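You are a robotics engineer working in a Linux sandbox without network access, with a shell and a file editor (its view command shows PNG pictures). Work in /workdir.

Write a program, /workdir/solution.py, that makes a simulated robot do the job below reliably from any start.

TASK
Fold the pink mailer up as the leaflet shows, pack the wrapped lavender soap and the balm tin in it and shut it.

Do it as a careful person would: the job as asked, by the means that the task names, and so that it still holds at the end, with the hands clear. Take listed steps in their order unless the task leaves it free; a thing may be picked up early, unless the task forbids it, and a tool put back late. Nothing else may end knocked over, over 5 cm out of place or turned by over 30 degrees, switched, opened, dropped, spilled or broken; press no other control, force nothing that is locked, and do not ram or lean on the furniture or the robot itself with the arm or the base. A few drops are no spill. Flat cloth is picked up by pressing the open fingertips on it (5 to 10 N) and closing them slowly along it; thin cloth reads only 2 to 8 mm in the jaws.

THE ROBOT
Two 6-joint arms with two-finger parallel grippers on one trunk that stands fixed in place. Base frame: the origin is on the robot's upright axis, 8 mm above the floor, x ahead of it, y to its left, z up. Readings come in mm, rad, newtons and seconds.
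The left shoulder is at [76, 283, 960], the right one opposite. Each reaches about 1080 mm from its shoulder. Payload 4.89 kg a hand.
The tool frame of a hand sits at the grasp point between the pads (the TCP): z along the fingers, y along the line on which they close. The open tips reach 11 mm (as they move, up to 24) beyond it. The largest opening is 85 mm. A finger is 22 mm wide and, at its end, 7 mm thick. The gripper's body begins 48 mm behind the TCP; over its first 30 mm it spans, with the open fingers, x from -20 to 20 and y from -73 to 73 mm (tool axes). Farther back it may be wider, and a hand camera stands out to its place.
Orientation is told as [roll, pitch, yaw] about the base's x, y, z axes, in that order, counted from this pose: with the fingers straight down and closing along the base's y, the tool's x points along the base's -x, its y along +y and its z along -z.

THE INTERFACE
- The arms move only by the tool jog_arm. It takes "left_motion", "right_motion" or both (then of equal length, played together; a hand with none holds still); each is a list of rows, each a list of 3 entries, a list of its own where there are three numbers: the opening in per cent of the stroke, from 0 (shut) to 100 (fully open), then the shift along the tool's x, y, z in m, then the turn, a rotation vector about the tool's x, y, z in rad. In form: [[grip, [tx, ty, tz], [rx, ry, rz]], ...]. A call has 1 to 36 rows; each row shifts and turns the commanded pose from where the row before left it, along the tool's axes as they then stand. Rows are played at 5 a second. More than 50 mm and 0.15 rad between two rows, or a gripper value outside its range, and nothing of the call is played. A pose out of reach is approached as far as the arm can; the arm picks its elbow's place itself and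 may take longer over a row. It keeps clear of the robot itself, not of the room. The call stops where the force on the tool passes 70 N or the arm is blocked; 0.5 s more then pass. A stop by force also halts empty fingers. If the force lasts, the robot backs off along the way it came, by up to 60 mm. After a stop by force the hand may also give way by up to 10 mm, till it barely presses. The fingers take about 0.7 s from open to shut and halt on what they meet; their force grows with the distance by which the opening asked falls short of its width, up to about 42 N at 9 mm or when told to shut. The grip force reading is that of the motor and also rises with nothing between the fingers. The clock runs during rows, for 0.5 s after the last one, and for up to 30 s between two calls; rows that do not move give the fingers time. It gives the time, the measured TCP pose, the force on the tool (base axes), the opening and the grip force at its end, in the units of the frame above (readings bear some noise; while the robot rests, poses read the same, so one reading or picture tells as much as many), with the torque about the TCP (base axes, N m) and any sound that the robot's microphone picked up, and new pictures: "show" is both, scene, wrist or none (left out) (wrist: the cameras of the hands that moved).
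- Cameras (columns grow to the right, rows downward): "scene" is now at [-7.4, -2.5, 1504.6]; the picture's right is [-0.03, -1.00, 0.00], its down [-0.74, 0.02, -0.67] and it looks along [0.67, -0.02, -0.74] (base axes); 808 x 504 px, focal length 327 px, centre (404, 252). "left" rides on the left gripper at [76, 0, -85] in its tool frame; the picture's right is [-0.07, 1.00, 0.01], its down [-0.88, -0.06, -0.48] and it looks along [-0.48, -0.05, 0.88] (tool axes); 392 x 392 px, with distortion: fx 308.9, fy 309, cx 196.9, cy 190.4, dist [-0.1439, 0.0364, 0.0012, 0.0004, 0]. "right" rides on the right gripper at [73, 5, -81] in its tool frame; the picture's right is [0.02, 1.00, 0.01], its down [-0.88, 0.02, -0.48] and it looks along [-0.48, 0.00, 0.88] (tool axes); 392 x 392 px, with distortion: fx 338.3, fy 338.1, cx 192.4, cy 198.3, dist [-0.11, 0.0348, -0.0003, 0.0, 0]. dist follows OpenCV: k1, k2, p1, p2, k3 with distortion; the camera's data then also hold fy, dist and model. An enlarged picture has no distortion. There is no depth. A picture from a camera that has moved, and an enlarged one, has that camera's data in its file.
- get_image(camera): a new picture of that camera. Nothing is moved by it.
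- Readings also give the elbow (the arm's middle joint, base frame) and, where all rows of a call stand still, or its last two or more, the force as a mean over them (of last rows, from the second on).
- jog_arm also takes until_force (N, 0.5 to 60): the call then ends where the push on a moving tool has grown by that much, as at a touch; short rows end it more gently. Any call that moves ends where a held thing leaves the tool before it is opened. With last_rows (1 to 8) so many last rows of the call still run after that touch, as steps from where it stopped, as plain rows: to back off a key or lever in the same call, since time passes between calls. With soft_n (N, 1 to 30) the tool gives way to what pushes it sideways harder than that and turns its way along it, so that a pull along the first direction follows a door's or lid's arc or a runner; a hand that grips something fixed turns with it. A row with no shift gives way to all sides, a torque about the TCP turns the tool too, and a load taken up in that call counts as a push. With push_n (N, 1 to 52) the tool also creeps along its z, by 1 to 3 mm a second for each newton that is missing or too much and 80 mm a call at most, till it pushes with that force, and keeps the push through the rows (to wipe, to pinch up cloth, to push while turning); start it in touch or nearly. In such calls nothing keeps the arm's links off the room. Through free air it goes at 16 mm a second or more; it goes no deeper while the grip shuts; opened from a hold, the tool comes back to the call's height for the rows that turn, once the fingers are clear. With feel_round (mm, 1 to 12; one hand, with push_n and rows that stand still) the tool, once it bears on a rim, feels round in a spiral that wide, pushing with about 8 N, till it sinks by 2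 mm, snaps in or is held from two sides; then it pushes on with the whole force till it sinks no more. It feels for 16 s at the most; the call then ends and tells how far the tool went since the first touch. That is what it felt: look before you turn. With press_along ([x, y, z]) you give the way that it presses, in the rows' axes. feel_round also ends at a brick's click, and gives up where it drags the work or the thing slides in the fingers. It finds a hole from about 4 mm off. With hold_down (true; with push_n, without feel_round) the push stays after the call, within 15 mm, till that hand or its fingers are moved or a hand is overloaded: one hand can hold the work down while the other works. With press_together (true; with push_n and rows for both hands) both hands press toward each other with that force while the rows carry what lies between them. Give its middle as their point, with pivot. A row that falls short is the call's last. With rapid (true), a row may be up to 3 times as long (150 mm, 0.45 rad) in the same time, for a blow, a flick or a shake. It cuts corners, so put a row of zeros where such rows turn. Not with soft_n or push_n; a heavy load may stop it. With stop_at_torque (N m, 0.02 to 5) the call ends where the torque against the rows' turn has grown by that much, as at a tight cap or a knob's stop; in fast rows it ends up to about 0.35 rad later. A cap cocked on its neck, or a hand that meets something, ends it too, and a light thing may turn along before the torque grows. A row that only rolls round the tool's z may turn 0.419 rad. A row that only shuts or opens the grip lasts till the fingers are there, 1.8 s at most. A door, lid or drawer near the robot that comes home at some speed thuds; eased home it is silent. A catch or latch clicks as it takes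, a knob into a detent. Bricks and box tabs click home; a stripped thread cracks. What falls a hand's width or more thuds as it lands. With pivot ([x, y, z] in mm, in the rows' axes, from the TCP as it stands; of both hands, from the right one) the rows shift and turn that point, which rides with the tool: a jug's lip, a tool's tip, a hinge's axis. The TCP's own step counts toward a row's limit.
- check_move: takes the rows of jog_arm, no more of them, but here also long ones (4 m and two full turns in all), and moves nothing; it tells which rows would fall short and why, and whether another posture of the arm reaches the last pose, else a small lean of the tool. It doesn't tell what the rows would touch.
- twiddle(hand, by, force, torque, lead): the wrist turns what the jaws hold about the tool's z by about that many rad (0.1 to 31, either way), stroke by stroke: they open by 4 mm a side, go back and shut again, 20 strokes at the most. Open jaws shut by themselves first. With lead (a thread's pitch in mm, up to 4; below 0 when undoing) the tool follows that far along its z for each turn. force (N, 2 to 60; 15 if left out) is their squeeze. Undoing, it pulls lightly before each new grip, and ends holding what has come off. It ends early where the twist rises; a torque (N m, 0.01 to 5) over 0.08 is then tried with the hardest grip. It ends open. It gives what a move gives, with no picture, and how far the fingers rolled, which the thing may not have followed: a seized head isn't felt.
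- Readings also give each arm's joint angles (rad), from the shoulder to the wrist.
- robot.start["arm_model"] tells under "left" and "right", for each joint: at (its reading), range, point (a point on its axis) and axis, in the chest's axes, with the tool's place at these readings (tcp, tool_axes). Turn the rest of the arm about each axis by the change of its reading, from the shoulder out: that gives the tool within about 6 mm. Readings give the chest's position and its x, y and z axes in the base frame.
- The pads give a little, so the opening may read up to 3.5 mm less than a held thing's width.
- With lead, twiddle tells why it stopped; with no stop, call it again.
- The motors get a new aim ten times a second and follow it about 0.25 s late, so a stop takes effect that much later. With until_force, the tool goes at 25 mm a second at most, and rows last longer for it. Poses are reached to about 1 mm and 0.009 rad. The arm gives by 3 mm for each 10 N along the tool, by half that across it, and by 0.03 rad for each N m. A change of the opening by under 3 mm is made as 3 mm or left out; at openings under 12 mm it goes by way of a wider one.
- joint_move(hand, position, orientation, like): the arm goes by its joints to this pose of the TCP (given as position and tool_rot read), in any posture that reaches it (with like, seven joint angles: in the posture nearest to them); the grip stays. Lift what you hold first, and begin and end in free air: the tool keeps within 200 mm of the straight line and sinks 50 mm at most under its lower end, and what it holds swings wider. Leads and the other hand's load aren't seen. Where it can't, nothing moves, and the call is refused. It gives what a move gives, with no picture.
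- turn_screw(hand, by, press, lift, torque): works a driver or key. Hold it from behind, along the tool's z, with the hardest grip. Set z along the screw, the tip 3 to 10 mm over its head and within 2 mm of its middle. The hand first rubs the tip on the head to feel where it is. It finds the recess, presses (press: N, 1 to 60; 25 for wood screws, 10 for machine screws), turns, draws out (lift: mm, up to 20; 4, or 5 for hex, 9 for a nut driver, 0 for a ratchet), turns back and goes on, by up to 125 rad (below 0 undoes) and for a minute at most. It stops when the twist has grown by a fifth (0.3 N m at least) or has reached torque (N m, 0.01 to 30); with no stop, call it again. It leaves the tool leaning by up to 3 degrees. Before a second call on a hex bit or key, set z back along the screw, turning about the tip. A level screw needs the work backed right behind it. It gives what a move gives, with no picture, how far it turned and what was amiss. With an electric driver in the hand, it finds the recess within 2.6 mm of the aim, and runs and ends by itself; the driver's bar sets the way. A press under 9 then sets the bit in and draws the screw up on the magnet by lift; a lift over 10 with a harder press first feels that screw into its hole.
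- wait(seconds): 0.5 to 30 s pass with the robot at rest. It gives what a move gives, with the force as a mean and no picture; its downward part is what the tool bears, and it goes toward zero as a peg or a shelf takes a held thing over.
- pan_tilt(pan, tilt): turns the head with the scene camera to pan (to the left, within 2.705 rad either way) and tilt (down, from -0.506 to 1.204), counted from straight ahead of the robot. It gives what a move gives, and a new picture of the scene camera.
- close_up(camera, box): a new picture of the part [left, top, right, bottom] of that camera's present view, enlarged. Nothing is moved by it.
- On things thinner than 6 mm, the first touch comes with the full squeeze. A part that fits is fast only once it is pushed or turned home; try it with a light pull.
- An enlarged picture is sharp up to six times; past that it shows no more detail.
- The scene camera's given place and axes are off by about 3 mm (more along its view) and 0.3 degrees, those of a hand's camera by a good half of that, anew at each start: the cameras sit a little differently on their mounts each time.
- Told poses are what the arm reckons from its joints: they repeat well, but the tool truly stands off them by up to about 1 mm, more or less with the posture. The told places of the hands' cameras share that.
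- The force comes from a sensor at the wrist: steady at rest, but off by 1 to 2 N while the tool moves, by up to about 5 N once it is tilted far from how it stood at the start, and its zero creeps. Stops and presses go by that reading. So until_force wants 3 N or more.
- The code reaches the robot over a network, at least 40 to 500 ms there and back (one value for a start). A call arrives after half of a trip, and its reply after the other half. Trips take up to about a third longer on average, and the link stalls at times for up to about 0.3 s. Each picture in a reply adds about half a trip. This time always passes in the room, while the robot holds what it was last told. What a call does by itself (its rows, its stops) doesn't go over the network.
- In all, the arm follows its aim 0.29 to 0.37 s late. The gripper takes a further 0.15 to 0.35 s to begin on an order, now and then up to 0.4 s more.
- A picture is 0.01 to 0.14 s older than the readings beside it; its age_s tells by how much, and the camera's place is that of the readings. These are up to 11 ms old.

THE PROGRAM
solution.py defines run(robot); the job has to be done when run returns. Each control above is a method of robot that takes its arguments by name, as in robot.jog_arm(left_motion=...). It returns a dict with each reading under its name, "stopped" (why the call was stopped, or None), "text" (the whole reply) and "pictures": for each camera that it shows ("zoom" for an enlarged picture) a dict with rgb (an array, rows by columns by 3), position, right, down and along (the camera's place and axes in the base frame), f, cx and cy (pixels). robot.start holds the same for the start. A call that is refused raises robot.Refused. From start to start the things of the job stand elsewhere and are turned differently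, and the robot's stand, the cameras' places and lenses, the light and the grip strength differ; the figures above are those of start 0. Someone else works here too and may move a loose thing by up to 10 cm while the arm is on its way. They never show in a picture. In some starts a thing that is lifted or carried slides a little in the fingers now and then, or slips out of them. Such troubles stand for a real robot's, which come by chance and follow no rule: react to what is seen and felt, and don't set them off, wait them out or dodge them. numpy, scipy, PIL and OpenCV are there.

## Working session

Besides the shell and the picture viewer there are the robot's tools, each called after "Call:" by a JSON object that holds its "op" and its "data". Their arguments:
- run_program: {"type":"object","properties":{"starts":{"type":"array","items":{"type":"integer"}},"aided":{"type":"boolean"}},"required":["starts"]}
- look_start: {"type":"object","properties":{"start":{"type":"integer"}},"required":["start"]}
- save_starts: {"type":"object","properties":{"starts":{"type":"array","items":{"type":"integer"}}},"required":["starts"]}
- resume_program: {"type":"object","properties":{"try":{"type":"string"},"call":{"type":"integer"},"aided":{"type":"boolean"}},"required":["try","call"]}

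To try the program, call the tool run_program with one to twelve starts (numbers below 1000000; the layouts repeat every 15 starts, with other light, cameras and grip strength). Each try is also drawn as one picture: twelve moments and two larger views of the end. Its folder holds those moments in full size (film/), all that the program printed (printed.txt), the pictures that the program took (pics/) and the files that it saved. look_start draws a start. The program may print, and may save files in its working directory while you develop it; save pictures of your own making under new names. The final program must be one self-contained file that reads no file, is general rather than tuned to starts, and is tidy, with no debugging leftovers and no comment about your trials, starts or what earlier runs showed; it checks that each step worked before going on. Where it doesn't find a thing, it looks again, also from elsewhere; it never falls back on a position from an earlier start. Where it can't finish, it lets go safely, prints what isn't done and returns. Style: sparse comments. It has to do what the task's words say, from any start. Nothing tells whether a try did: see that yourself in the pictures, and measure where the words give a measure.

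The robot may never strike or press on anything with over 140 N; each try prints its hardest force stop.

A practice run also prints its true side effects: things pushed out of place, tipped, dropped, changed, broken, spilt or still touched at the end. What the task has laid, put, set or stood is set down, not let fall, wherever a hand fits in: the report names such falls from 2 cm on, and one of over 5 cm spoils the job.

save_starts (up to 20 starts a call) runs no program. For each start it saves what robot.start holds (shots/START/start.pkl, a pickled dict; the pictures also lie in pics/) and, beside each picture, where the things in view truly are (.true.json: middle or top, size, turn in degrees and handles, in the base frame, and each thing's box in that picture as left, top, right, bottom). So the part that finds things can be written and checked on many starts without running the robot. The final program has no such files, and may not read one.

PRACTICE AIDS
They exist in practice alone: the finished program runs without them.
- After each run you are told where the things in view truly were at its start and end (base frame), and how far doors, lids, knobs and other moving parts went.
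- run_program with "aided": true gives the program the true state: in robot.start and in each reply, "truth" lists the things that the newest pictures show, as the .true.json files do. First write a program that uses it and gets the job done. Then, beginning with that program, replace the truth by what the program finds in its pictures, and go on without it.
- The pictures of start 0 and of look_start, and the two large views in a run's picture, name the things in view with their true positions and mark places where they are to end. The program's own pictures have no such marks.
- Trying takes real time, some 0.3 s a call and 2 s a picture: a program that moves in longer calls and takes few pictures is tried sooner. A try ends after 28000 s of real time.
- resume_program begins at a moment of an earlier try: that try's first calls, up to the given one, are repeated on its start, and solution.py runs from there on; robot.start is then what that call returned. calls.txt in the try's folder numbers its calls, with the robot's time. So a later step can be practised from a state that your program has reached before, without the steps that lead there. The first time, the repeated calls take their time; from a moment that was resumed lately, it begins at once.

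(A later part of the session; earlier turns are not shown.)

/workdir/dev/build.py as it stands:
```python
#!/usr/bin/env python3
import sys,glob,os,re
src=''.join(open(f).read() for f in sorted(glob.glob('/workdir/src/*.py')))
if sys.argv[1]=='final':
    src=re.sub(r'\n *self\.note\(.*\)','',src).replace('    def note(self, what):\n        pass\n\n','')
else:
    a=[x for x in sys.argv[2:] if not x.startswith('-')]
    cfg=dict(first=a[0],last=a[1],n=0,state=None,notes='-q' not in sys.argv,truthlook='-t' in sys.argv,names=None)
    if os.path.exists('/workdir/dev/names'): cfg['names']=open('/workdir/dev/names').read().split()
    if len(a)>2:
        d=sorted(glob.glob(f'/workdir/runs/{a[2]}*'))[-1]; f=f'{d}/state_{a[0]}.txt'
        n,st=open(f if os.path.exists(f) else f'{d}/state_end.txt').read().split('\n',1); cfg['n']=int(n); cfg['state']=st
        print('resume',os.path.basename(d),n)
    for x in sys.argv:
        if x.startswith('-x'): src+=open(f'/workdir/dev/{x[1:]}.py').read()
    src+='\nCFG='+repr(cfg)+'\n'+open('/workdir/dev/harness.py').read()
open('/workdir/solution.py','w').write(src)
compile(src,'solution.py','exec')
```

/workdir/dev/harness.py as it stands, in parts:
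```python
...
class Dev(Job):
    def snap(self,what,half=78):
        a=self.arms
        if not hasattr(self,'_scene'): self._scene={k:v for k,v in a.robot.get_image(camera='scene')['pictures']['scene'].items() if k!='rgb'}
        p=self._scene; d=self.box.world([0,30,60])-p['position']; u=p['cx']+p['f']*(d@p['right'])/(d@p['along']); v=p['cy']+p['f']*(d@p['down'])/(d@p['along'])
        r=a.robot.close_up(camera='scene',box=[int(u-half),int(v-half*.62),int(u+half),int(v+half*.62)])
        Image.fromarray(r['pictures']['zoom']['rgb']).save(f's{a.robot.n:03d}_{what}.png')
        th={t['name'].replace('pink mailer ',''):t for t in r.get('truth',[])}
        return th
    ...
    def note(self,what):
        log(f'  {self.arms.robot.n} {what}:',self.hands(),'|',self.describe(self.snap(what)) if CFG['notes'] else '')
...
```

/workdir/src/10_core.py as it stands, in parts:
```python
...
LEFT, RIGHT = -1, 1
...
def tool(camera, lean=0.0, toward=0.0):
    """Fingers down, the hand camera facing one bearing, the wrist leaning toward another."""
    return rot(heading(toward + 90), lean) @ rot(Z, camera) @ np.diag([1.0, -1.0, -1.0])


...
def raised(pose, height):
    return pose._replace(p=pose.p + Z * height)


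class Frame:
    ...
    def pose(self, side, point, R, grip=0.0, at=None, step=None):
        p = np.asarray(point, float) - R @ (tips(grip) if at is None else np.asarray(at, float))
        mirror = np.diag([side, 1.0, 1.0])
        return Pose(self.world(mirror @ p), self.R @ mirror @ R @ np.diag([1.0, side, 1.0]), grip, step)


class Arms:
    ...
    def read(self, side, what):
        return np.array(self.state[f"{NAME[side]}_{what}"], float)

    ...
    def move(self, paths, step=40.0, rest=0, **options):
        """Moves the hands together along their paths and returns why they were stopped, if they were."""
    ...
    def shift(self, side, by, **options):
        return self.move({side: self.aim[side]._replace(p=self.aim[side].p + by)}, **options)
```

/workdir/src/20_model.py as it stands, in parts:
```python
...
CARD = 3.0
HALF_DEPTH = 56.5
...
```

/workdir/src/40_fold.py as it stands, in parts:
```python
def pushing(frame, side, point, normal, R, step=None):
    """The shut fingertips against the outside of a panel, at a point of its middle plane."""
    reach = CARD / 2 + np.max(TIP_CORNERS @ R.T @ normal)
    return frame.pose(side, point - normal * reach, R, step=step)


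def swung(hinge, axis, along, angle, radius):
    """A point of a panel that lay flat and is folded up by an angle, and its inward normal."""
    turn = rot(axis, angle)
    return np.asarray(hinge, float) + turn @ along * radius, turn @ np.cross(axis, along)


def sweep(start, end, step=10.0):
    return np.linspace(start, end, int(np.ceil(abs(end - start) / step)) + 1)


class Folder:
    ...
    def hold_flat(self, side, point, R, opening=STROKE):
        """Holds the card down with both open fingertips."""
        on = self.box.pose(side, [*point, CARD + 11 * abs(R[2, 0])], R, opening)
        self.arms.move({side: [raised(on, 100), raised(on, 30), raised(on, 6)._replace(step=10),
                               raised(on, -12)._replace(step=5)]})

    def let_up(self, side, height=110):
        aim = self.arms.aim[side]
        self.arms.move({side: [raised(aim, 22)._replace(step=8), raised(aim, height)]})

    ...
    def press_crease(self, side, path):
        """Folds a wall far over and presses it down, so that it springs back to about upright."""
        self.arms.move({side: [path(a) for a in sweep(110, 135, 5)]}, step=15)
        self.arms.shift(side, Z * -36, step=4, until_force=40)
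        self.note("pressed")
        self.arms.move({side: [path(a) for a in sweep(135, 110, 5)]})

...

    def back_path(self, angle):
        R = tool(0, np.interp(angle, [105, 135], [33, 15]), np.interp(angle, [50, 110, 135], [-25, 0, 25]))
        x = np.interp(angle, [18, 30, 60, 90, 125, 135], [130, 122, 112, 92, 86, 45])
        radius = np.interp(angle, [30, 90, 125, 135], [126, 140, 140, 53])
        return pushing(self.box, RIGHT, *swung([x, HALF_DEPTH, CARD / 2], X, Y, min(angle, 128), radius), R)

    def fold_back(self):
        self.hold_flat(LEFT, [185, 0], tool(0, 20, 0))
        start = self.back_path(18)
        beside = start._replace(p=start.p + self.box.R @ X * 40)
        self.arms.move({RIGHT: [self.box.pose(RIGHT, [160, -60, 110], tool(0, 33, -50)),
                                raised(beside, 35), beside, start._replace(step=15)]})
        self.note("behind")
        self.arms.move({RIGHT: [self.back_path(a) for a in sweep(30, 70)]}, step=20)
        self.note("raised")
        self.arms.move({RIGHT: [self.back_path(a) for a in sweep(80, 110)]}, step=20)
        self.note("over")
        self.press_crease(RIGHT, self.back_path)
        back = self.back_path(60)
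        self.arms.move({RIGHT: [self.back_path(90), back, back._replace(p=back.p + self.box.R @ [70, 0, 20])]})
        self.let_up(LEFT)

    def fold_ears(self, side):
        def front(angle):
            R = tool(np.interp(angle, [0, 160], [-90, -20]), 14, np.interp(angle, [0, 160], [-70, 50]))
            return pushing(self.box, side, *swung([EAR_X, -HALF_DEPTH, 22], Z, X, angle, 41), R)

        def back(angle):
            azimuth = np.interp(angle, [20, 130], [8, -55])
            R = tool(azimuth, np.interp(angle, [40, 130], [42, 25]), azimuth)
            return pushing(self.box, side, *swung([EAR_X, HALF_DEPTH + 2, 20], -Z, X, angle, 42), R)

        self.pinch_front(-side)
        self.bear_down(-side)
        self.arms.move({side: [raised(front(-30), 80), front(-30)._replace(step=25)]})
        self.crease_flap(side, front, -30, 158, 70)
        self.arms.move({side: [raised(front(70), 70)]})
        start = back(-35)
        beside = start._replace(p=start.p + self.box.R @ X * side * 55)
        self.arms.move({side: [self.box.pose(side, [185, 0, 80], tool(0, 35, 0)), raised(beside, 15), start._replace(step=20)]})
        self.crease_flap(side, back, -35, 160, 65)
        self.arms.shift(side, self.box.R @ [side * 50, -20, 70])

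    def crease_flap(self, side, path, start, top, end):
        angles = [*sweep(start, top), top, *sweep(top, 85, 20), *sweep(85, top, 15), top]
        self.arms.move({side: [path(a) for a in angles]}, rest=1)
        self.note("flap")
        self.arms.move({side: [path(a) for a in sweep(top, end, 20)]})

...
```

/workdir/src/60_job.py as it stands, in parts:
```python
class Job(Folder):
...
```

```bash
cd /workdir && dev/l
```

```text
/workdir/runs/015_start13
== lay call 0 t=0 real=0
  5 look: m(21,-48,-0) y-4 t0 
  9 look: m(2,-2,-0) y-2 t0 
== front call 10 t=14 real=18
  13 vee: l(-35,111,4)F(0,-5,22)g27.0 r(46,10,156)F(1,1,-1)g0.0 | m(-1,42,54) y0 t73 bw=73 fw=5
  #16 stopped in row 4 (left hand): the held thing left the tool; the commanded pose is now the measured one
  17 rest: l(-35,110,54)F(0,-1,0)g25.1 r(46,-103,-32)F(2,2,-0)g0.0 | m(-1,10,30) y0 t31 bw=31
  19 rocked: l(-70,28,2)F(-2,-7,24)g85.0 r(45,-103,-31)F(2,2,-0)g0.0 | m(-1,1,-0) y0 t0 bw=29
  23 pressed: l(-70,30,2)F(-0,-1,23)g85.0 r(45,-22,23)F(1,2,27)g0.0 | m(0,3,-0) y1 t0 bw=29 fw=148 lfe=-30 rfe=-30
== back call 28 t=56 real=83
  30 behind: l(-185,0,5)F(3,-7,27)g85.0 r(131,179,27)F(1,1,0)g0.0 | m(-1,2,-0) y1 t0 bw=29 lfe=-16
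  32 raised: l(-185,0,5)F(2,-7,27)g85.0 r(105,119,121)F(0,2,1)g0.0 | m(-1,2,-0) y1 t0 bw=28 lfe=-16
  34 over: l(-185,0,5)F(3,-7,27)g85.0 r(88,20,137)F(0,1,1)g0.0 | m(-1,2,-0) y1 t0 fw=78 lfe=-16 rfe=-16
  37 pressed: l(-185,0,5)F(2,-7,27)g85.0 r(44,30,11)F(-1,1,1)g0.0 | m(-1,2,-0) y1 t0 bw=28 fw=78 lfe=-16 rfe=-16
  43 look: m(-1,2,-0) y1 t0 fw=78 lfe=-16 rfe=-16
== done t=89 real=131
```

View /tmp/s.png

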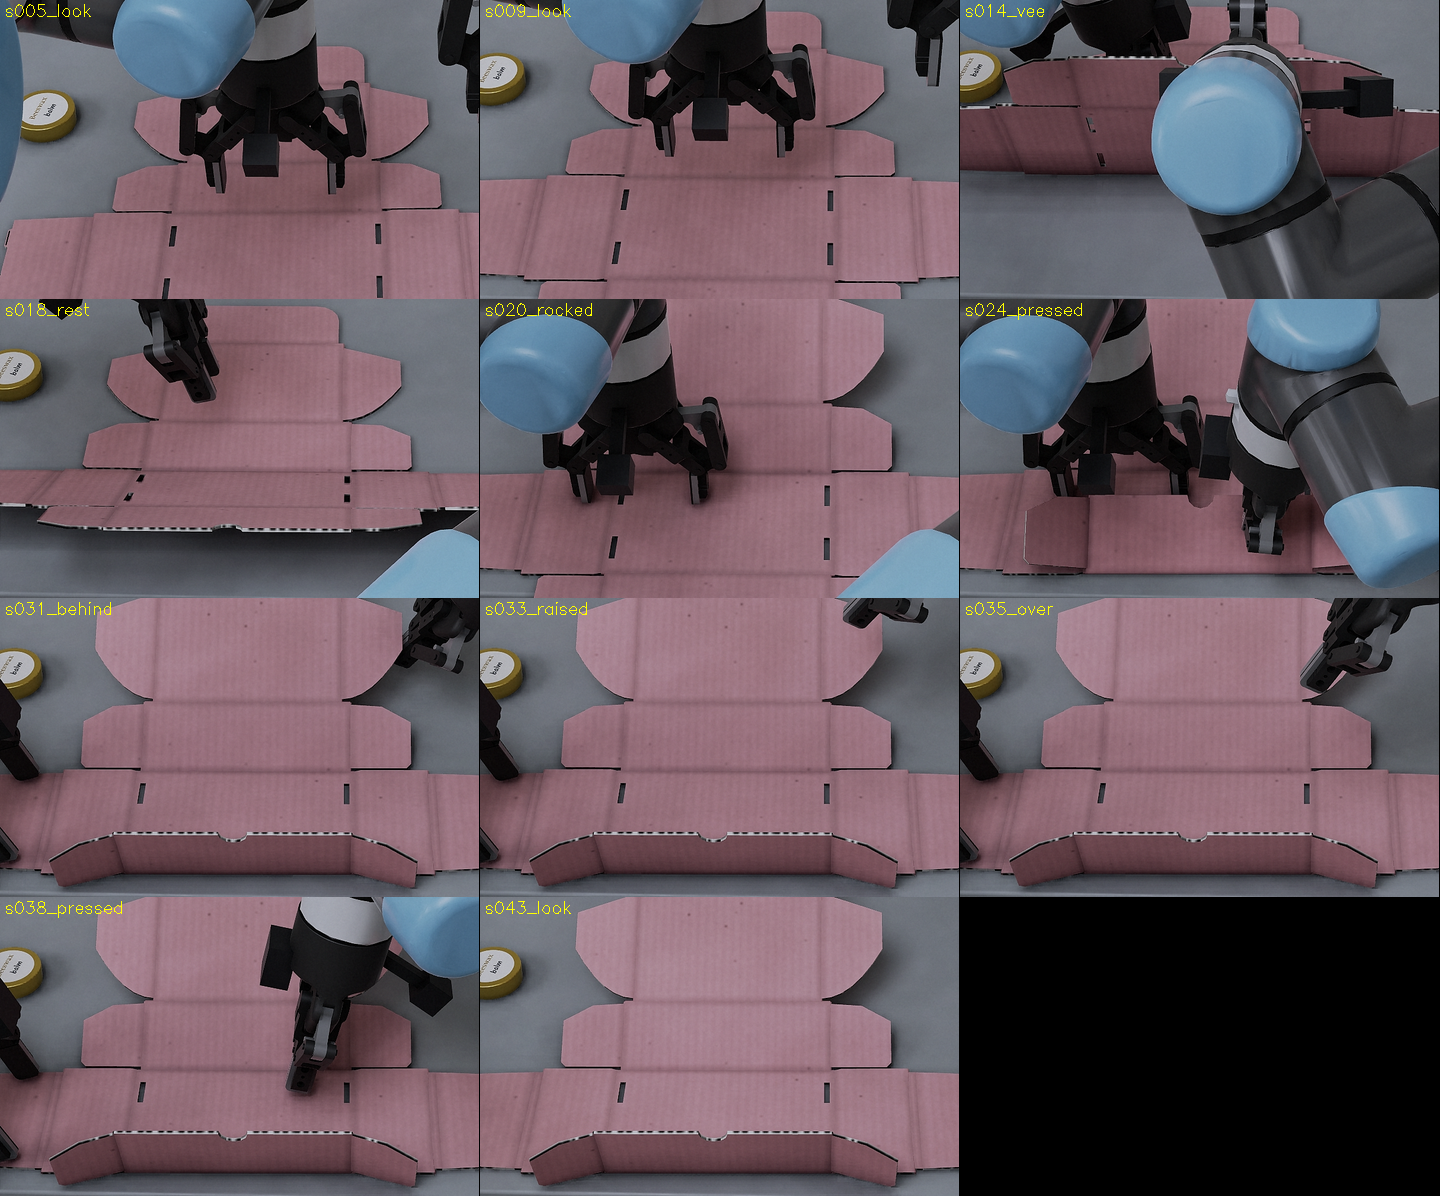

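```bash
cd /workdir && cat > dev/x1.py <<'E'
def _back(self):
    self.hold_flat(LEFT, [185, 0], tool(0, 20, 0))
    start = self.back_path(18)
    beside = start._replace(p=start.p + self.box.R @ X * 40)
    self.arms.move({RIGHT: [self.box.pose(RIGHT, [160, -60, 110], tool(0, 33, -50)),
                            raised(beside, 35), beside, start._replace(step=15)]})
    self.view=[70,130,80]
    for a in (24,30,38,46,54,62):
        self.arms.move({RIGHT:self.back_path(a)},step=20); self.note(f'a{a}')
Job.back=_back
E
sed -i 's/d=self.box.world(\[0,30,60\])/d=self.box.world(getattr(self,"view",[0,30,60]))/' dev/harness.py
dev/build.py dev back back 015 -t -x1
```

```text
resume 015_start13 28
```

Call:
{"op": "resume_program", "data": {"try": "015_start13", "call": 28, "aided": true}}

```text
start 13: the program ran to its end; ended at 75 s after 16 calls; force stops 0; side effects: gift box right dust is still touched; gift box left inner is still touched; picture: runs/016_start13/film.png
truly, at the start (base frame, mm): pink mailer middle [741.0, 118.0, 735.0], turned -84.0 degrees; wrapped lavender soap middle [732.0, -189.0, 743.0], turned 122.0 degrees; pink mailer inside top [745.0, 118.0, 737.0], turned -84.0 degrees; balm tin middle [868.0, 316.0, 742.0], turned -11.0 degrees; pink mailer left inner wall middle [720.0, 311.0, 735.0], turned to 0.0 degrees (shut 90.0, open 0.0); pink mailer left wall top middle [724.0, 277.0, 735.0], turned to 0.0 degrees (shut 90.0, open 0.0); pink mailer left front ear middle [643.0, 223.0, 735.0], turned to -0.0 degrees (shut 90.0, open 0.0); pink mailer right front ear middle [667.0, -6.0, 735.0], turned to -0.0 degrees (shut 90.0, open 0.0); pink mailer left outer wall middle [728.0, 242.0, 735.0], turned to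 -0.0 degrees (shut 90.0, open 0.0); pink mailer right inner wall middle [762.0, -75.0, 735.0], turned to 0.0 degrees (shut 90.0, open 0.0); pink mailer right wall top middle [758.0, -41.0, 735.0], turned to 0.0 degrees (shut 90.0, open 0.0); pink mailer left back ear middle [815.0, 241.0, 735.0], turned to 0.0 degrees (shut 90.0, open 0.0); pink mailer right outer wall middle [754.0, -6.0, 735.0], turned to -0.0 degrees (shut 90.0, open 0.0); pink mailer front wall middle [654.0, 109.0, 735.0], turned to 0.0 degrees (shut 90.0, open 0.0); shoe spray can middle [763.0, -377.0, 811.0], turned 122.0 degrees; pink mailer left lid wing middle [904.0, 241.0, 735.0], turned to 0.0 degrees (shut 90.0, open 0.0)
truly, at the end (base frame, mm): pink mailer middle [695.0, 93.0, 762.0], turned -89.0 degrees; wrapped lavender soap middle [732.0, -189.0, 743.0], turned 122.0 degrees; pink mailer inside top [699.0, 94.0, 764.0], turned -89.0 degrees; balm tin middle [868.0, 316.0, 742.0], turned -11.0 degrees; pink mailer left inner wall middle [693.0, 285.0, 735.0], turned to 3.1 degrees (shut 90.0, open 0.0); pink mailer left wall top middle [693.0, 251.0, 735.0], turned to 3.4 degrees (shut 90.0, open 0.0); pink mailer right lid wing middle [838.0, 9.0, 865.0], turned to 4.1 degrees (shut 90.0, open 0.0); pink mailer left outer wall middle [693.0, 216.0, 739.0], turned to 5.6 degrees (shut 90.0, open 0.0); pink mailer right back ear middle [775.0, -14.0, 806.0], turned to 0.0 degrees (shut 90.0, open 0.0); pink mailer left front ear middle [624.0, 210.0, 766.0], turned to -15.7 degrees (shut 90.0, open 0.0); pink mailer left back ear middle [772.0, 211.0, 758.0], turned to 0.2 degrees (shut 90.0, open 0.0); pink mailer lid middle [837.0, 112.0, 841.0], turned to 0.7 degrees (shut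 90.0, open 0.0); pink mailer right wall top middle [697.0, -63.0, 795.0], turned to -0.0 degrees (shut 90.0, open 0.0); pink mailer right outer wall middle [696.0, -29.0, 788.0], turned to -0.4 degrees (shut 90.0, open 0.0); pink mailer right inner wall middle [697.0, -97.0, 802.0], turned to -0.0 degrees (shut 90.0, open 0.0); pink mailer back wall middle [775.0, 99.0, 783.0], turned to 42.9 degrees (shut 90.0, open 0.0)
truly, parts that move: pink mailer left inner wall turns from 90 (shut) to 0 (open) degrees: 0 at the start, 0 to 3.1 on the way, 3.1 at the end; pink mailer left wall top turns from 90 (shut) to 0 (open) degrees: 0 at the start, -0.2 to 3.4 on the way, 3.4 at the end; pink mailer left front ear turns from 90 (shut) to 0 (open) degrees: -0 at the start, -30.2 to -0 on the way, -15.7 at the end; pink mailer right front ear turns from 90 (shut) to 0 (open) degrees: -0 at the start, -30.2 to -0 on the way, -15.7 at the end; pink mailer left outer wall turns from 90 (shut) to 0 (open) degrees: -0 at the start, -0 to 5.6 on the way, 5.6 at the end; pink mailer right inner wall turns from 90 (shut) to 0 (open) degrees: 0 at the start, 0 to 0 on the way, -0 at the end; pink mailer right wall top turns from 90 (shut) to 0 (open) degrees: 0 at the start, 0 to 0 on the way, -0 at the end; pink mailer left back ear turns from 90 (shut) to 0 (open) degrees: 0 at the start, 0 to 0.2 on the way, 0.2 at the end
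```

```bash
cd /workdir && dev/l
```

```text
/workdir/runs/016_start13
== back call 28 t=56 real=0
  31 a24: l(-185,-0,5)F(2,-8,27)g85.0 r(127,177,39)F(3,2,0)g0.0 | m(-1,2,2) y1 t2 bw=30 lfe=-16
  34 a30: l(-185,-0,5)F(3,-7,27)g85.0 r(123,173,50)F(2,2,1)g0.0 | m(-1,2,8) y1 t4 bw=32 lfe=-16 low=3
  36 a38: l(-185,-0,5)F(2,-7,28)g85.0 r(119,167,66)F(1,1,0)g0.0 | m(-1,2,12) y1 t6 bw=36 lfe=-16 low=4 rlw=3
  38 a46: l(-185,-0,5)F(2,-7,27)g85.0 r(117,159,81)F(1,2,-0)g0.0 | m(-2,2,16) y1 t7 bw=40 lfe=-16 low=4 rlw=4
  40 a54: l(-185,-0,5)F(2,-7,27)g85.0 r(114,148,96)F(1,2,0)g0.0 | m(-2,2,20) y1 t9 bw=43 lfe=-16 low=5 rlw=6
  42 a62: l(-185,-0,5)F(3,-7,27)g85.0 r(111,135,110)F(1,2,1)g0.0 | m(-3,2,26) y1 t12 bw=43 lfe=-16 liw=3 low=6 lwt=3 rlw=4
== done t=75 real=33
```

View /tmp/s.png

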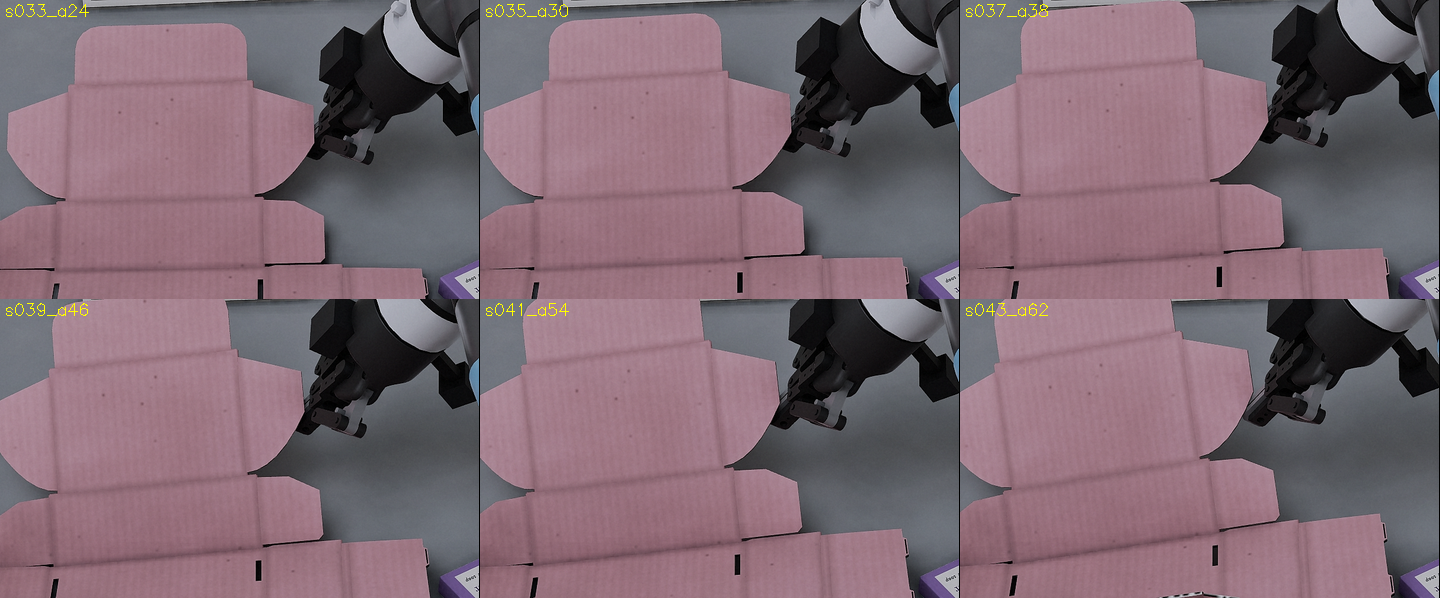

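```bash
cd /workdir
python3 - <<'E'
p='/workdir/src/40_fold.py'; s=open(p).read()
a=s.index("    def back_path"); b=s.index("    def fold_ears")
s=s[:a]+'''    def back_path(self, angle):
        R = tool(np.interp(angle, [100, 125], [-90, 0]), np.interp(angle, [105, 135], [30, 15]),
                 np.interp(angle, [50, 110, 135], [-20, 0, 25]))
        if angle < 85:
            edge = swung([106, HALF_DEPTH, CARD / 2], X, Y, angle, 162)[0]
            return self.box.pose(RIGHT, edge + Y * 13, R, at=[0, 0, 0])
        x, radius = np.interp(angle, [90, 125, 135], [92, 86, 45]), np.interp(angle, [125, 135], [141, 53])
        return pushing(self.box, RIGHT, *swung([x, HALF_DEPTH, CARD / 2], X, Y, min(angle, 128), radius), R)

    def fold_back(self):
        self.hold_flat(LEFT, [185, 0], tool(0, 20, 0))
        start = self.back_path(21)
        beside = start._replace(p=start.p + self.box.R @ X * 65)
        self.arms.move({RIGHT: [self.box.pose(RIGHT, [160, -60, 110], tool(-30, 33, -50)),
                                raised(beside, 20), start._replace(step=20)]})
        self.note("behind")
        self.arms.move({RIGHT: [self.back_path(a) for a in sweep(30, 70)]}, step=20)
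        self.note("raised")
        self.arms.move({RIGHT: [self.back_path(a) for a in sweep(80, 110)]}, step=20)
        self.note("over")
        self.press_crease(RIGHT, self.back_path)
        back = self.back_path(60)
        self.arms.move({RIGHT: [self.back_path(90), back, back._replace(p=back.p + self.box.R @ [70, 0, 20])]})
        self.let_up(LEFT)

'''+s[b:]
open(p,'w').write(s)
E
sed -i 's/\[raised(front(-30), 80), front(-30)._replace(step=25)\]/[raised(front(-48), 80), front(-48)._replace(step=25)]/; s/crease_flap(side, front, -30,/crease_flap(side, front, -48,/; s/start = back(-35)/start = back(-48)/; s/crease_flap(side, back, -35,/crease_flap(side, back, -48,/' src/40_fold.py
dev/build.py dev lay earsL -t && python3 dev/mock.py 13; dev/build.py dev back earsL 015 -t
```

```text
== lay call 0 t=0 real=0
== front call 6 t=7 real=0
== back call 23 t=44 real=0
== earsL call 39 t=77 real=0
== done t=123 real=0
resume 015_start13 28
```

Call:
{"op": "resume_program", "data": {"try": "015_start13", "call": 28, "aided": true}}

```text
start 13: the program ran to its end; ended at 143 s after 40 calls; force stops 0; side effects: none; picture: runs/017_start13/film.png
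truly, at the start (base frame, mm): pink mailer middle [741.0, 118.0, 735.0], turned -84.0 degrees; wrapped lavender soap middle [732.0, -189.0, 743.0], turned 122.0 degrees; pink mailer inside top [745.0, 118.0, 737.0], turned -84.0 degrees; balm tin middle [868.0, 316.0, 742.0], turned -11.0 degrees; pink mailer left inner wall middle [720.0, 311.0, 735.0], turned to 0.0 degrees (shut 90.0, open 0.0); pink mailer left wall top middle [724.0, 277.0, 735.0], turned to 0.0 degrees (shut 90.0, open 0.0); pink mailer left front ear middle [643.0, 223.0, 735.0], turned to -0.0 degrees (shut 90.0, open 0.0); pink mailer right front ear middle [667.0, -6.0, 735.0], turned to -0.0 degrees (shut 90.0, open 0.0); pink mailer left outer wall middle [728.0, 242.0, 735.0], turned to -0.0 degrees (shut 90.0, open 0.0); pink mailer right inner wall middle [762.0, -75.0, 735.0], turned to 0.0 degrees (shut 90.0, open 0.0); pink mailer right wall top middle [758.0, -41.0, 735.0], turned to 0.0 degrees (shut 90.0, open 0.0); pink mailer left back ear middle [815.0, 241.0, 735.0], turned to 0.0 degrees (shut 90.0, open 0.0); pink mailer right outer wall middle [754.0, -6.0, 735.0], turned to -0.0 degrees (shut 90.0, open 0.0); pink mailer front wall middle [654.0, 109.0, 735.0], turned to 0.0 degrees (shut 90.0, open 0.0); shoe spray can middle [763.0, -377.0, 811.0], turned 122.0 degrees; pink mailer left lid wing middle [904.0, 241.0, 735.0], turned to 0.0 degrees (shut 90.0, open 0.0)
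truly, at the end (base frame, mm): pink mailer middle [692.0, 89.0, 735.0], turned -90.0 degrees; wrapped lavender soap middle [732.0, -189.0, 743.0], turned 122.0 degrees; pink mailer inside top [696.0, 89.0, 737.0], turned -90.0 degrees; balm tin middle [868.0, 316.0, 742.0], turned -11.0 degrees; pink mailer right front ear middle [623.0, -25.0, 764.0], turned to -15.7 degrees (shut 90.0, open 0.0); pink mailer left front ear middle [652.0, 189.0, 769.0], turned to 66.8 degrees (shut 90.0, open 0.0); pink mailer right inner wall middle [692.0, -105.0, 736.0], turned to -0.0 degrees (shut 90.0, open 0.0); pink mailer left inner wall middle [692.0, 283.0, 735.0], turned to 0.2 degrees (shut 90.0, open 0.0); pink mailer right wall top middle [692.0, -71.0, 736.0], turned to -0.0 degrees (shut 90.0, open 0.0); pink mailer left wall top middle [692.0, 249.0, 735.0], turned to -0.2 degrees (shut 90.0, open 0.0); pink mailer right outer wall middle [692.0, -36.0, 735.0], turned to 0.3 degrees (shut 90.0, open 0.0); pink mailer right lid wing middle [796.0, -17.0, 843.0], turned to 1.3 degrees (shut 90.0, open 0.0); pink mailer left outer wall middle [692.0, 214.0, 735.0], turned to 0.0 degrees (shut 90.0, open 0.0); pink mailer left lid wing middle [797.0, 194.0, 843.0], turned to 0.2 degrees (shut 90.0, open 0.0); pink mailer left back ear middle [738.0, 182.0, 773.0], turned to 81.3 degrees (shut 90.0, open 0.0); pink mailer right back ear middle [761.0, -26.0, 763.0], turned to -0.3 degrees (shut 90.0, open 0.0)
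truly, parts that move: pink mailer left inner wall turns from 90 (shut) to 0 (open) degrees: 0 at the start, 0 to 0.3 on the way, 0.2 at the end; pink mailer left wall top turns from 90 (shut) to 0 (open) degrees: 0 at the start, -0.3 to 0 on the way, -0.2 at the end; pink mailer left front ear turns from 90 (shut) to 0 (open) degrees: -0 at the start, -15.7 to 155 on the way, 66.8 at the end; pink mailer right front ear turns from 90 (shut) to 0 (open) degrees: -0 at the start, -15.7 to -0 on the way, -15.7 at the end; pink mailer left outer wall turns from 90 (shut) to 0 (open) degrees: -0 at the start, -0 to 0.2 on the way, 0 at the end; pink mailer right inner wall turns from 90 (shut) to 0 (open) degrees: 0 at the start, 0 to 0 on the way, -0 at the end; pink mailer right wall top turns from 90 (shut) to 0 (open) degrees: 0 at the start, 0 to 0 on the way, -0 at the end; pink mailer left back ear turns from 90 (shut) to 0 (open) degrees: 0 at the start, -7.8 to 148.8 on the way, 81.3 at the end
```

```bash
cd /workdir && dev/l
```

```text
/workdir/runs/017_start13
== back call 28 t=56 real=0
  30 behind: l(-185,0,5)F(3,-7,27)g85.0 r(95,224,38)F(1,1,1)g0.0 | m(-1,2,-0) y1 t0 bw=29 fw=78 lfe=-16
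  33 raised: l(-185,0,5)F(2,-7,27)g85.0 r(94,127,132)F(0,2,-0)g0.0 | m(-1,2,0) y1 t0 bw=67 lfe=-16 l=6
  35 over: l(-185,0,5)F(3,-7,27)g85.0 r(88,21,138)F(-0,2,1)g0.0 | m(-1,2,-0) y1 t0 lfe=-16 l=7 rfe=-16 rlw=3
  38 pressed: l(-185,0,5)F(2,-5,26)g85.0 r(44,33,27)F(0,3,28)g0.0 | m(-1,2,-0) y1 t0 bw=142 fw=78 lbe=-8 lfe=-16 rbe=-8
  44 look: m(-1,0,-0) y0 t0 lfe=-16 rfe=-16
== earsL call 45 t=94 real=68
  51 flap: l(-57,-30,22)F(-0,0,1)g0.0 r(37,-56,36)F(1,-0,12)g2.7 | m(1,-0,-0) y0 t0 bw=71 fw=90 lfe=155 rfe=-16
  57 flap: l(-55,32,20)F(0,-2,0)g0.0 r(37,-56,36)F(1,0,10)g2.7 | m(2,1,-0) y0 t0 bw=66 fw=90 lbe=149 lfe=85 rfe=-16
  61 ears: r(37,-56,36)F(-2,2,10)g2.7 | m(1,-0,-0) y0 t0 bw=66 fw=90 lbe=81 lfe=67 rfe=-16
  67 look: m(1,-0,-0) y0 t0 lbe=81 lfe=67 rfe=-16
== done t=143 real=184
```

View /tmp/s.png

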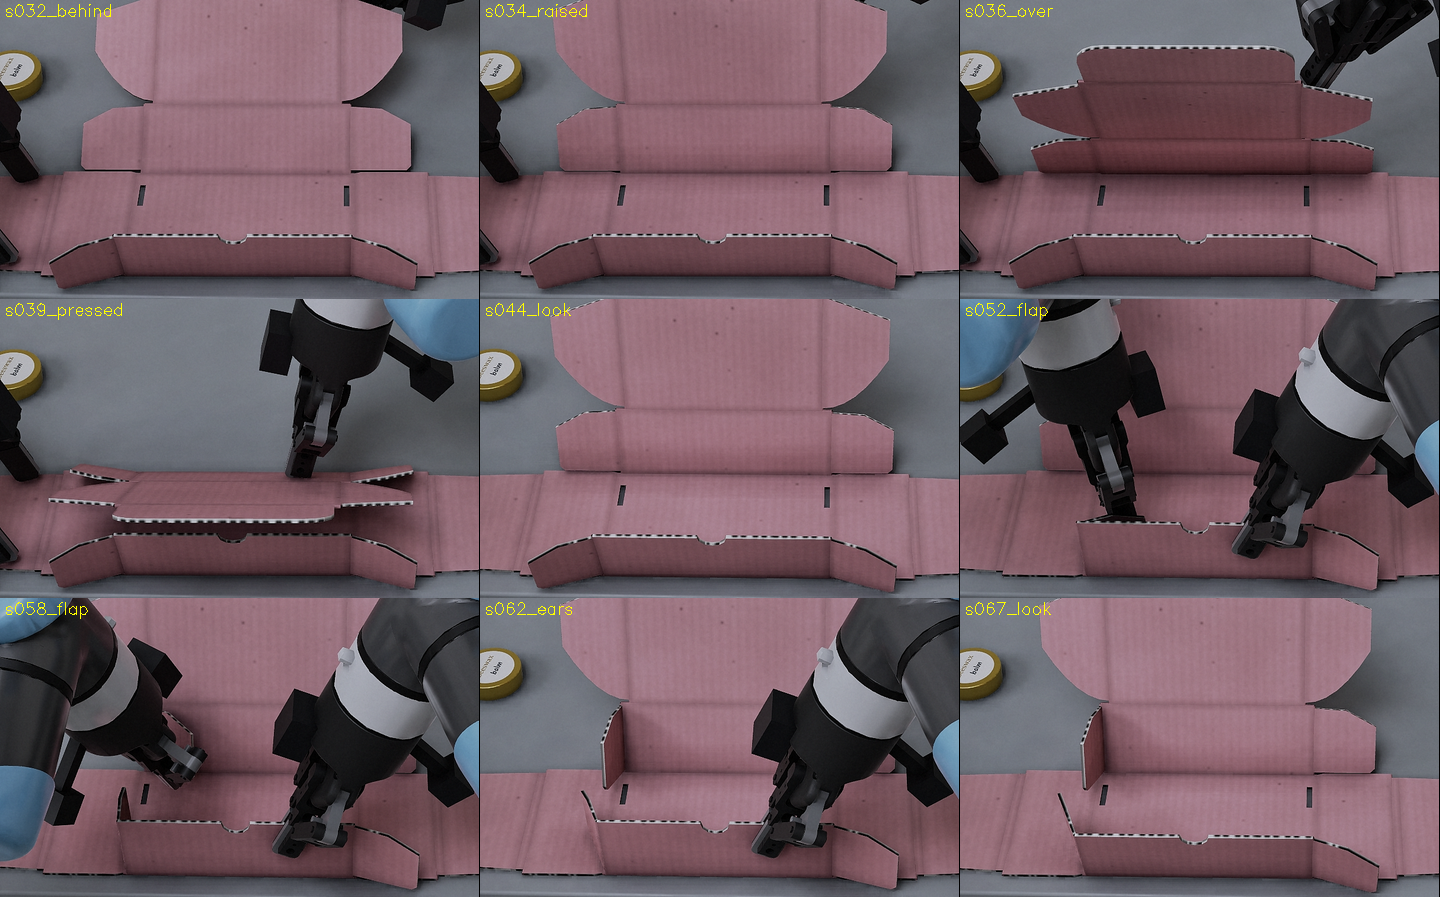

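```bash
cd /workdir && python3 - <<'E'
p='/workdir/src/40_fold.py'; s=open(p).read()
s=s.replace('''        self.crease_flap(side, back, -48, 160, 65)
        self.arms.shift(side, self.box.R @ [side * 50, -20, 70])
''','''        self.crease_flap(side, back, -48, 160, 130)
        out = raised(back(130), 70)
        self.arms.move({side: out._replace(p=out.p - self.box.R @ Y * 15)}, step=25)
''')
open(p,'w').write(s)
E
dev/build.py dev earsR wallR 017 -t
```

```text
resume 017_start13 68
```

Call:
{"op": "resume_program", "data": {"try": "017_start13", "call": 68, "aided": true}}

```text
start 13: the program ran to its end; ended at 229 s after 48 calls; force stops 0; side effects: none; picture: runs/018_start13/film.png
truly, at the start (base frame, mm): pink mailer middle [741.0, 118.0, 735.0], turned -84.0 degrees; wrapped lavender soap middle [732.0, -189.0, 743.0], turned 122.0 degrees; pink mailer inside top [745.0, 118.0, 737.0], turned -84.0 degrees; balm tin middle [868.0, 316.0, 742.0], turned -11.0 degrees; pink mailer left inner wall middle [720.0, 311.0, 735.0], turned to 0.0 degrees (shut 90.0, open 0.0); pink mailer left wall top middle [724.0, 277.0, 735.0], turned to 0.0 degrees (shut 90.0, open 0.0); pink mailer left front ear middle [643.0, 223.0, 735.0], turned to -0.0 degrees (shut 90.0, open 0.0); pink mailer right front ear middle [667.0, -6.0, 735.0], turned to -0.0 degrees (shut 90.0, open 0.0); pink mailer left outer wall middle [728.0, 242.0, 735.0], turned to -0.0 degrees (shut 90.0, open 0.0); pink mailer right inner wall middle [762.0, -75.0, 735.0], turned to 0.0 degrees (shut 90.0, open 0.0); pink mailer right wall top middle [758.0, -41.0, 735.0], turned to 0.0 degrees (shut 90.0, open 0.0); pink mailer left back ear middle [815.0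, 241.0, 735.0], turned to 0.0 degrees (shut 90.0, open 0.0); pink mailer right outer wall middle [754.0, -6.0, 735.0], turned to -0.0 degrees (shut 90.0, open 0.0); pink mailer front wall middle [654.0, 109.0, 735.0], turned to 0.0 degrees (shut 90.0, open 0.0); shoe spray can middle [763.0, -377.0, 811.0], turned 122.0 degrees; pink mailer left lid wing middle [904.0, 241.0, 735.0], turned to 0.0 degrees (shut 90.0, open 0.0)
truly, at the end (base frame, mm): pink mailer middle [694.0, 91.0, 735.0], turned -90.0 degrees; wrapped lavender soap middle [732.0, -189.0, 743.0], turned 122.0 degrees; pink mailer inside top [698.0, 91.0, 737.0], turned -90.0 degrees; balm tin middle [868.0, 316.0, 742.0], turned -11.0 degrees; pink mailer right inner wall middle [694.0, -19.0, 808.0], turned to 64.9 degrees (shut 90.0, open 0.0); pink mailer right wall top middle [694.0, -43.0, 787.0], turned to 29.3 degrees (shut 90.0, open 0.0); pink mailer left front ear middle [655.0, 190.0, 769.0], turned to 67.2 degrees (shut 90.0, open 0.0); pink mailer right front ear middle [656.0, -1.0, 770.0], turned to 85.8 degrees (shut 90.0, open 0.0); pink mailer left inner wall middle [695.0, 285.0, 737.0], turned to 0.3 degrees (shut 90.0, open 0.0); pink mailer right outer wall middle [694.0, -23.0, 760.0], turned to 50.3 degrees (shut 90.0, open 0.0); pink mailer left wall top middle [694.0, 251.0, 736.0], turned to 0.4 degrees (shut 90.0, open 0.0); pink mailer left outer wall middle [694.0, 216.0, 736.0], turned to 0.6 degrees (shut 90.0, open 0.0); pink mailer right lid wing middle [801.0, -15.0, 842.0], turned to 1.0 degrees (shut 90.0, open 0.0); pink mailer left lid wing middle [802.0, 196.0, 842.0], turned to 0.2 degrees (shut 90.0, open 0.0); pink mailer left back ear middle [741.0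, 185.0, 773.0], turned to 80.7 degrees (shut 90.0, open 0.0); shoe spray can middle [763.0, -377.0, 811.0], turned 122.0 degrees
truly, parts that move: pink mailer left inner wall turns from 90 (shut) to 0 (open) degrees: 0 at the start, 0 to 0.3 on the way, 0.3 at the end; pink mailer left wall top turns from 90 (shut) to 0 (open) degrees: 0 at the start, -0.3 to 0.4 on the way, 0.4 at the end; pink mailer left front ear turns from 90 (shut) to 0 (open) degrees: -0 at the start, -15.7 to 155 on the way, 67.2 at the end; pink mailer right front ear turns from 90 (shut) to 0 (open) degrees: -0 at the start, -15.7 to 157.9 on the way, 85.8 at the end; pink mailer left outer wall turns from 90 (shut) to 0 (open) degrees: -0 at the start, -0 to 5.1 on the way, 0.6 at the end; pink mailer right inner wall turns from 90 (shut) to 0 (open) degrees: 0 at the start, 0 to 113 on the way, 64.9 at the end; pink mailer right wall top turns from 90 (shut) to 0 (open) degrees: 0 at the start, 0 to 59.8 on the way, 29.3 at the end; pink mailer left back ear turns from 90 (shut) to 0 (open) degrees: 0 at the start, -7.8 to 148.8 on the way, 80.7 at the end
```

```bash
cd /workdir && dev/l
```

```text
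/workdir/runs/018_start13
== earsR call 68 t=143 real=0
  74 flap: l(-39,-56,37)F(-0,-2,11)g2.7 r(57,-30,22)F(0,1,0)g0.0 | m(-1,2,-0) y0 t0 bw=65 fw=89 lbe=81 lfe=67 rfe=158
  81 flap: l(-38,-55,37)F(1,-1,12)g2.7 r(55,31,19)F(1,-0,0)g0.0 | m(-2,2,-0) y0 t0 bw=67 fw=90 lbe=81 lfe=67 rbe=147 rfe=86
  85 ears: l(-38,-55,37)F(2,-0,11)g2.7 | m(-1,2,-0) y0 t0 bw=67 fw=90 lbe=81 lfe=67 rbe=80 rfe=86
== wallR call 87 t=187 real=109
  89 under: l(-42,-56,55)F(1,-1,-0)g2.7 r(205,-44,13)F(2,1,-1)g0.0 | m(-1,1,16) y0 t8 bw=67 fw=84 lbe=81 lfe=67 low=5 rbe=80 rfe=86
  92 up: l(-39,-50,39)F(2,11,12)g6.8 r(109,-19,111)F(4,-10,-1)g0.0 | m(-13,15,0) y10 t1 bw=67 fw=88 lbe=81 lfe=67 rbe=85 rfe=88 row=80 rwt=3
  94 over: l(-38,-54,36)F(0,1,11)g3.0 r(42,-12,66)F(2,0,3)g0.0 | m(-2,4,-0) y1 t0 bw=64 fw=89 lbe=81 lfe=67 rbe=99 rfe=90 riw=36 row=90 rwt=60
  96 open: l(-38,-54,36)F(2,0,11)g2.7 r(80,-11,62)F(-3,0,2)g71.1 | m(-1,3,-0) y0 t0 bw=64 fw=89 lbe=81 lfe=67 rbe=86 rfe=89 riw=58 row=82 rwt=50
  98 in: l(-38,-55,36)F(2,0,11)g2.7 r(80,-11,47)F(-2,0,3)g62.3 | m(-1,3,-0) y0 t0 bw=64 fw=89 lbe=81 lfe=67 rbe=88 rfe=89 riw=99 row=87 rwt=25
  100 in: l(-37,-55,36)F(5,-0,11)g2.7 r(76,-11,36)F(-6,-0,3)g41.0 | m(0,3,-0) y0 t0 bw=64 fw=89 lbe=81 lfe=67 rbe=89 rfe=90 riw=112 row=89 rwt=24
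  102 in: l(-36,-55,36)F(8,1,10)g2.7 r(78,-11,35)F(-14,-1,13)g36.5 | m(1,3,-0) y0 t0 bw=64 fw=89 lbe=81 lfe=67 rbe=89 rfe=90 riw=113 row=90 rwt=27
  104 in: l(-34,-55,36)F(15,1,11)g3.0 r(81,-12,35)F(-22,-3,16)g35.7 | m(4,2,-0) y0 t0 bw=64 fw=89 lbe=81 lfe=67 rbe=89 rfe=90 riw=113 row=90 rwt=28
  106 squeezed: l(-34,-55,36)F(15,1,11)g3.0 r(81,-12,35)F(-22,-2,16)g35.7 | m(4,2,-0) y0 t0 bw=64 fw=89 lbe=81 lfe=67 rbe=89 rfe=90 riw=112 row=90 rwt=28
  #109 stopped in row 2 (right hand): the held thing left the tool; the commanded pose is now the measured one
  115 look: m(-1,2,-0) y0 t0 lbe=81 lfe=67 rbe=80 rfe=86 riw=65 row=50 rwt=29
== done t=229 real=208
```

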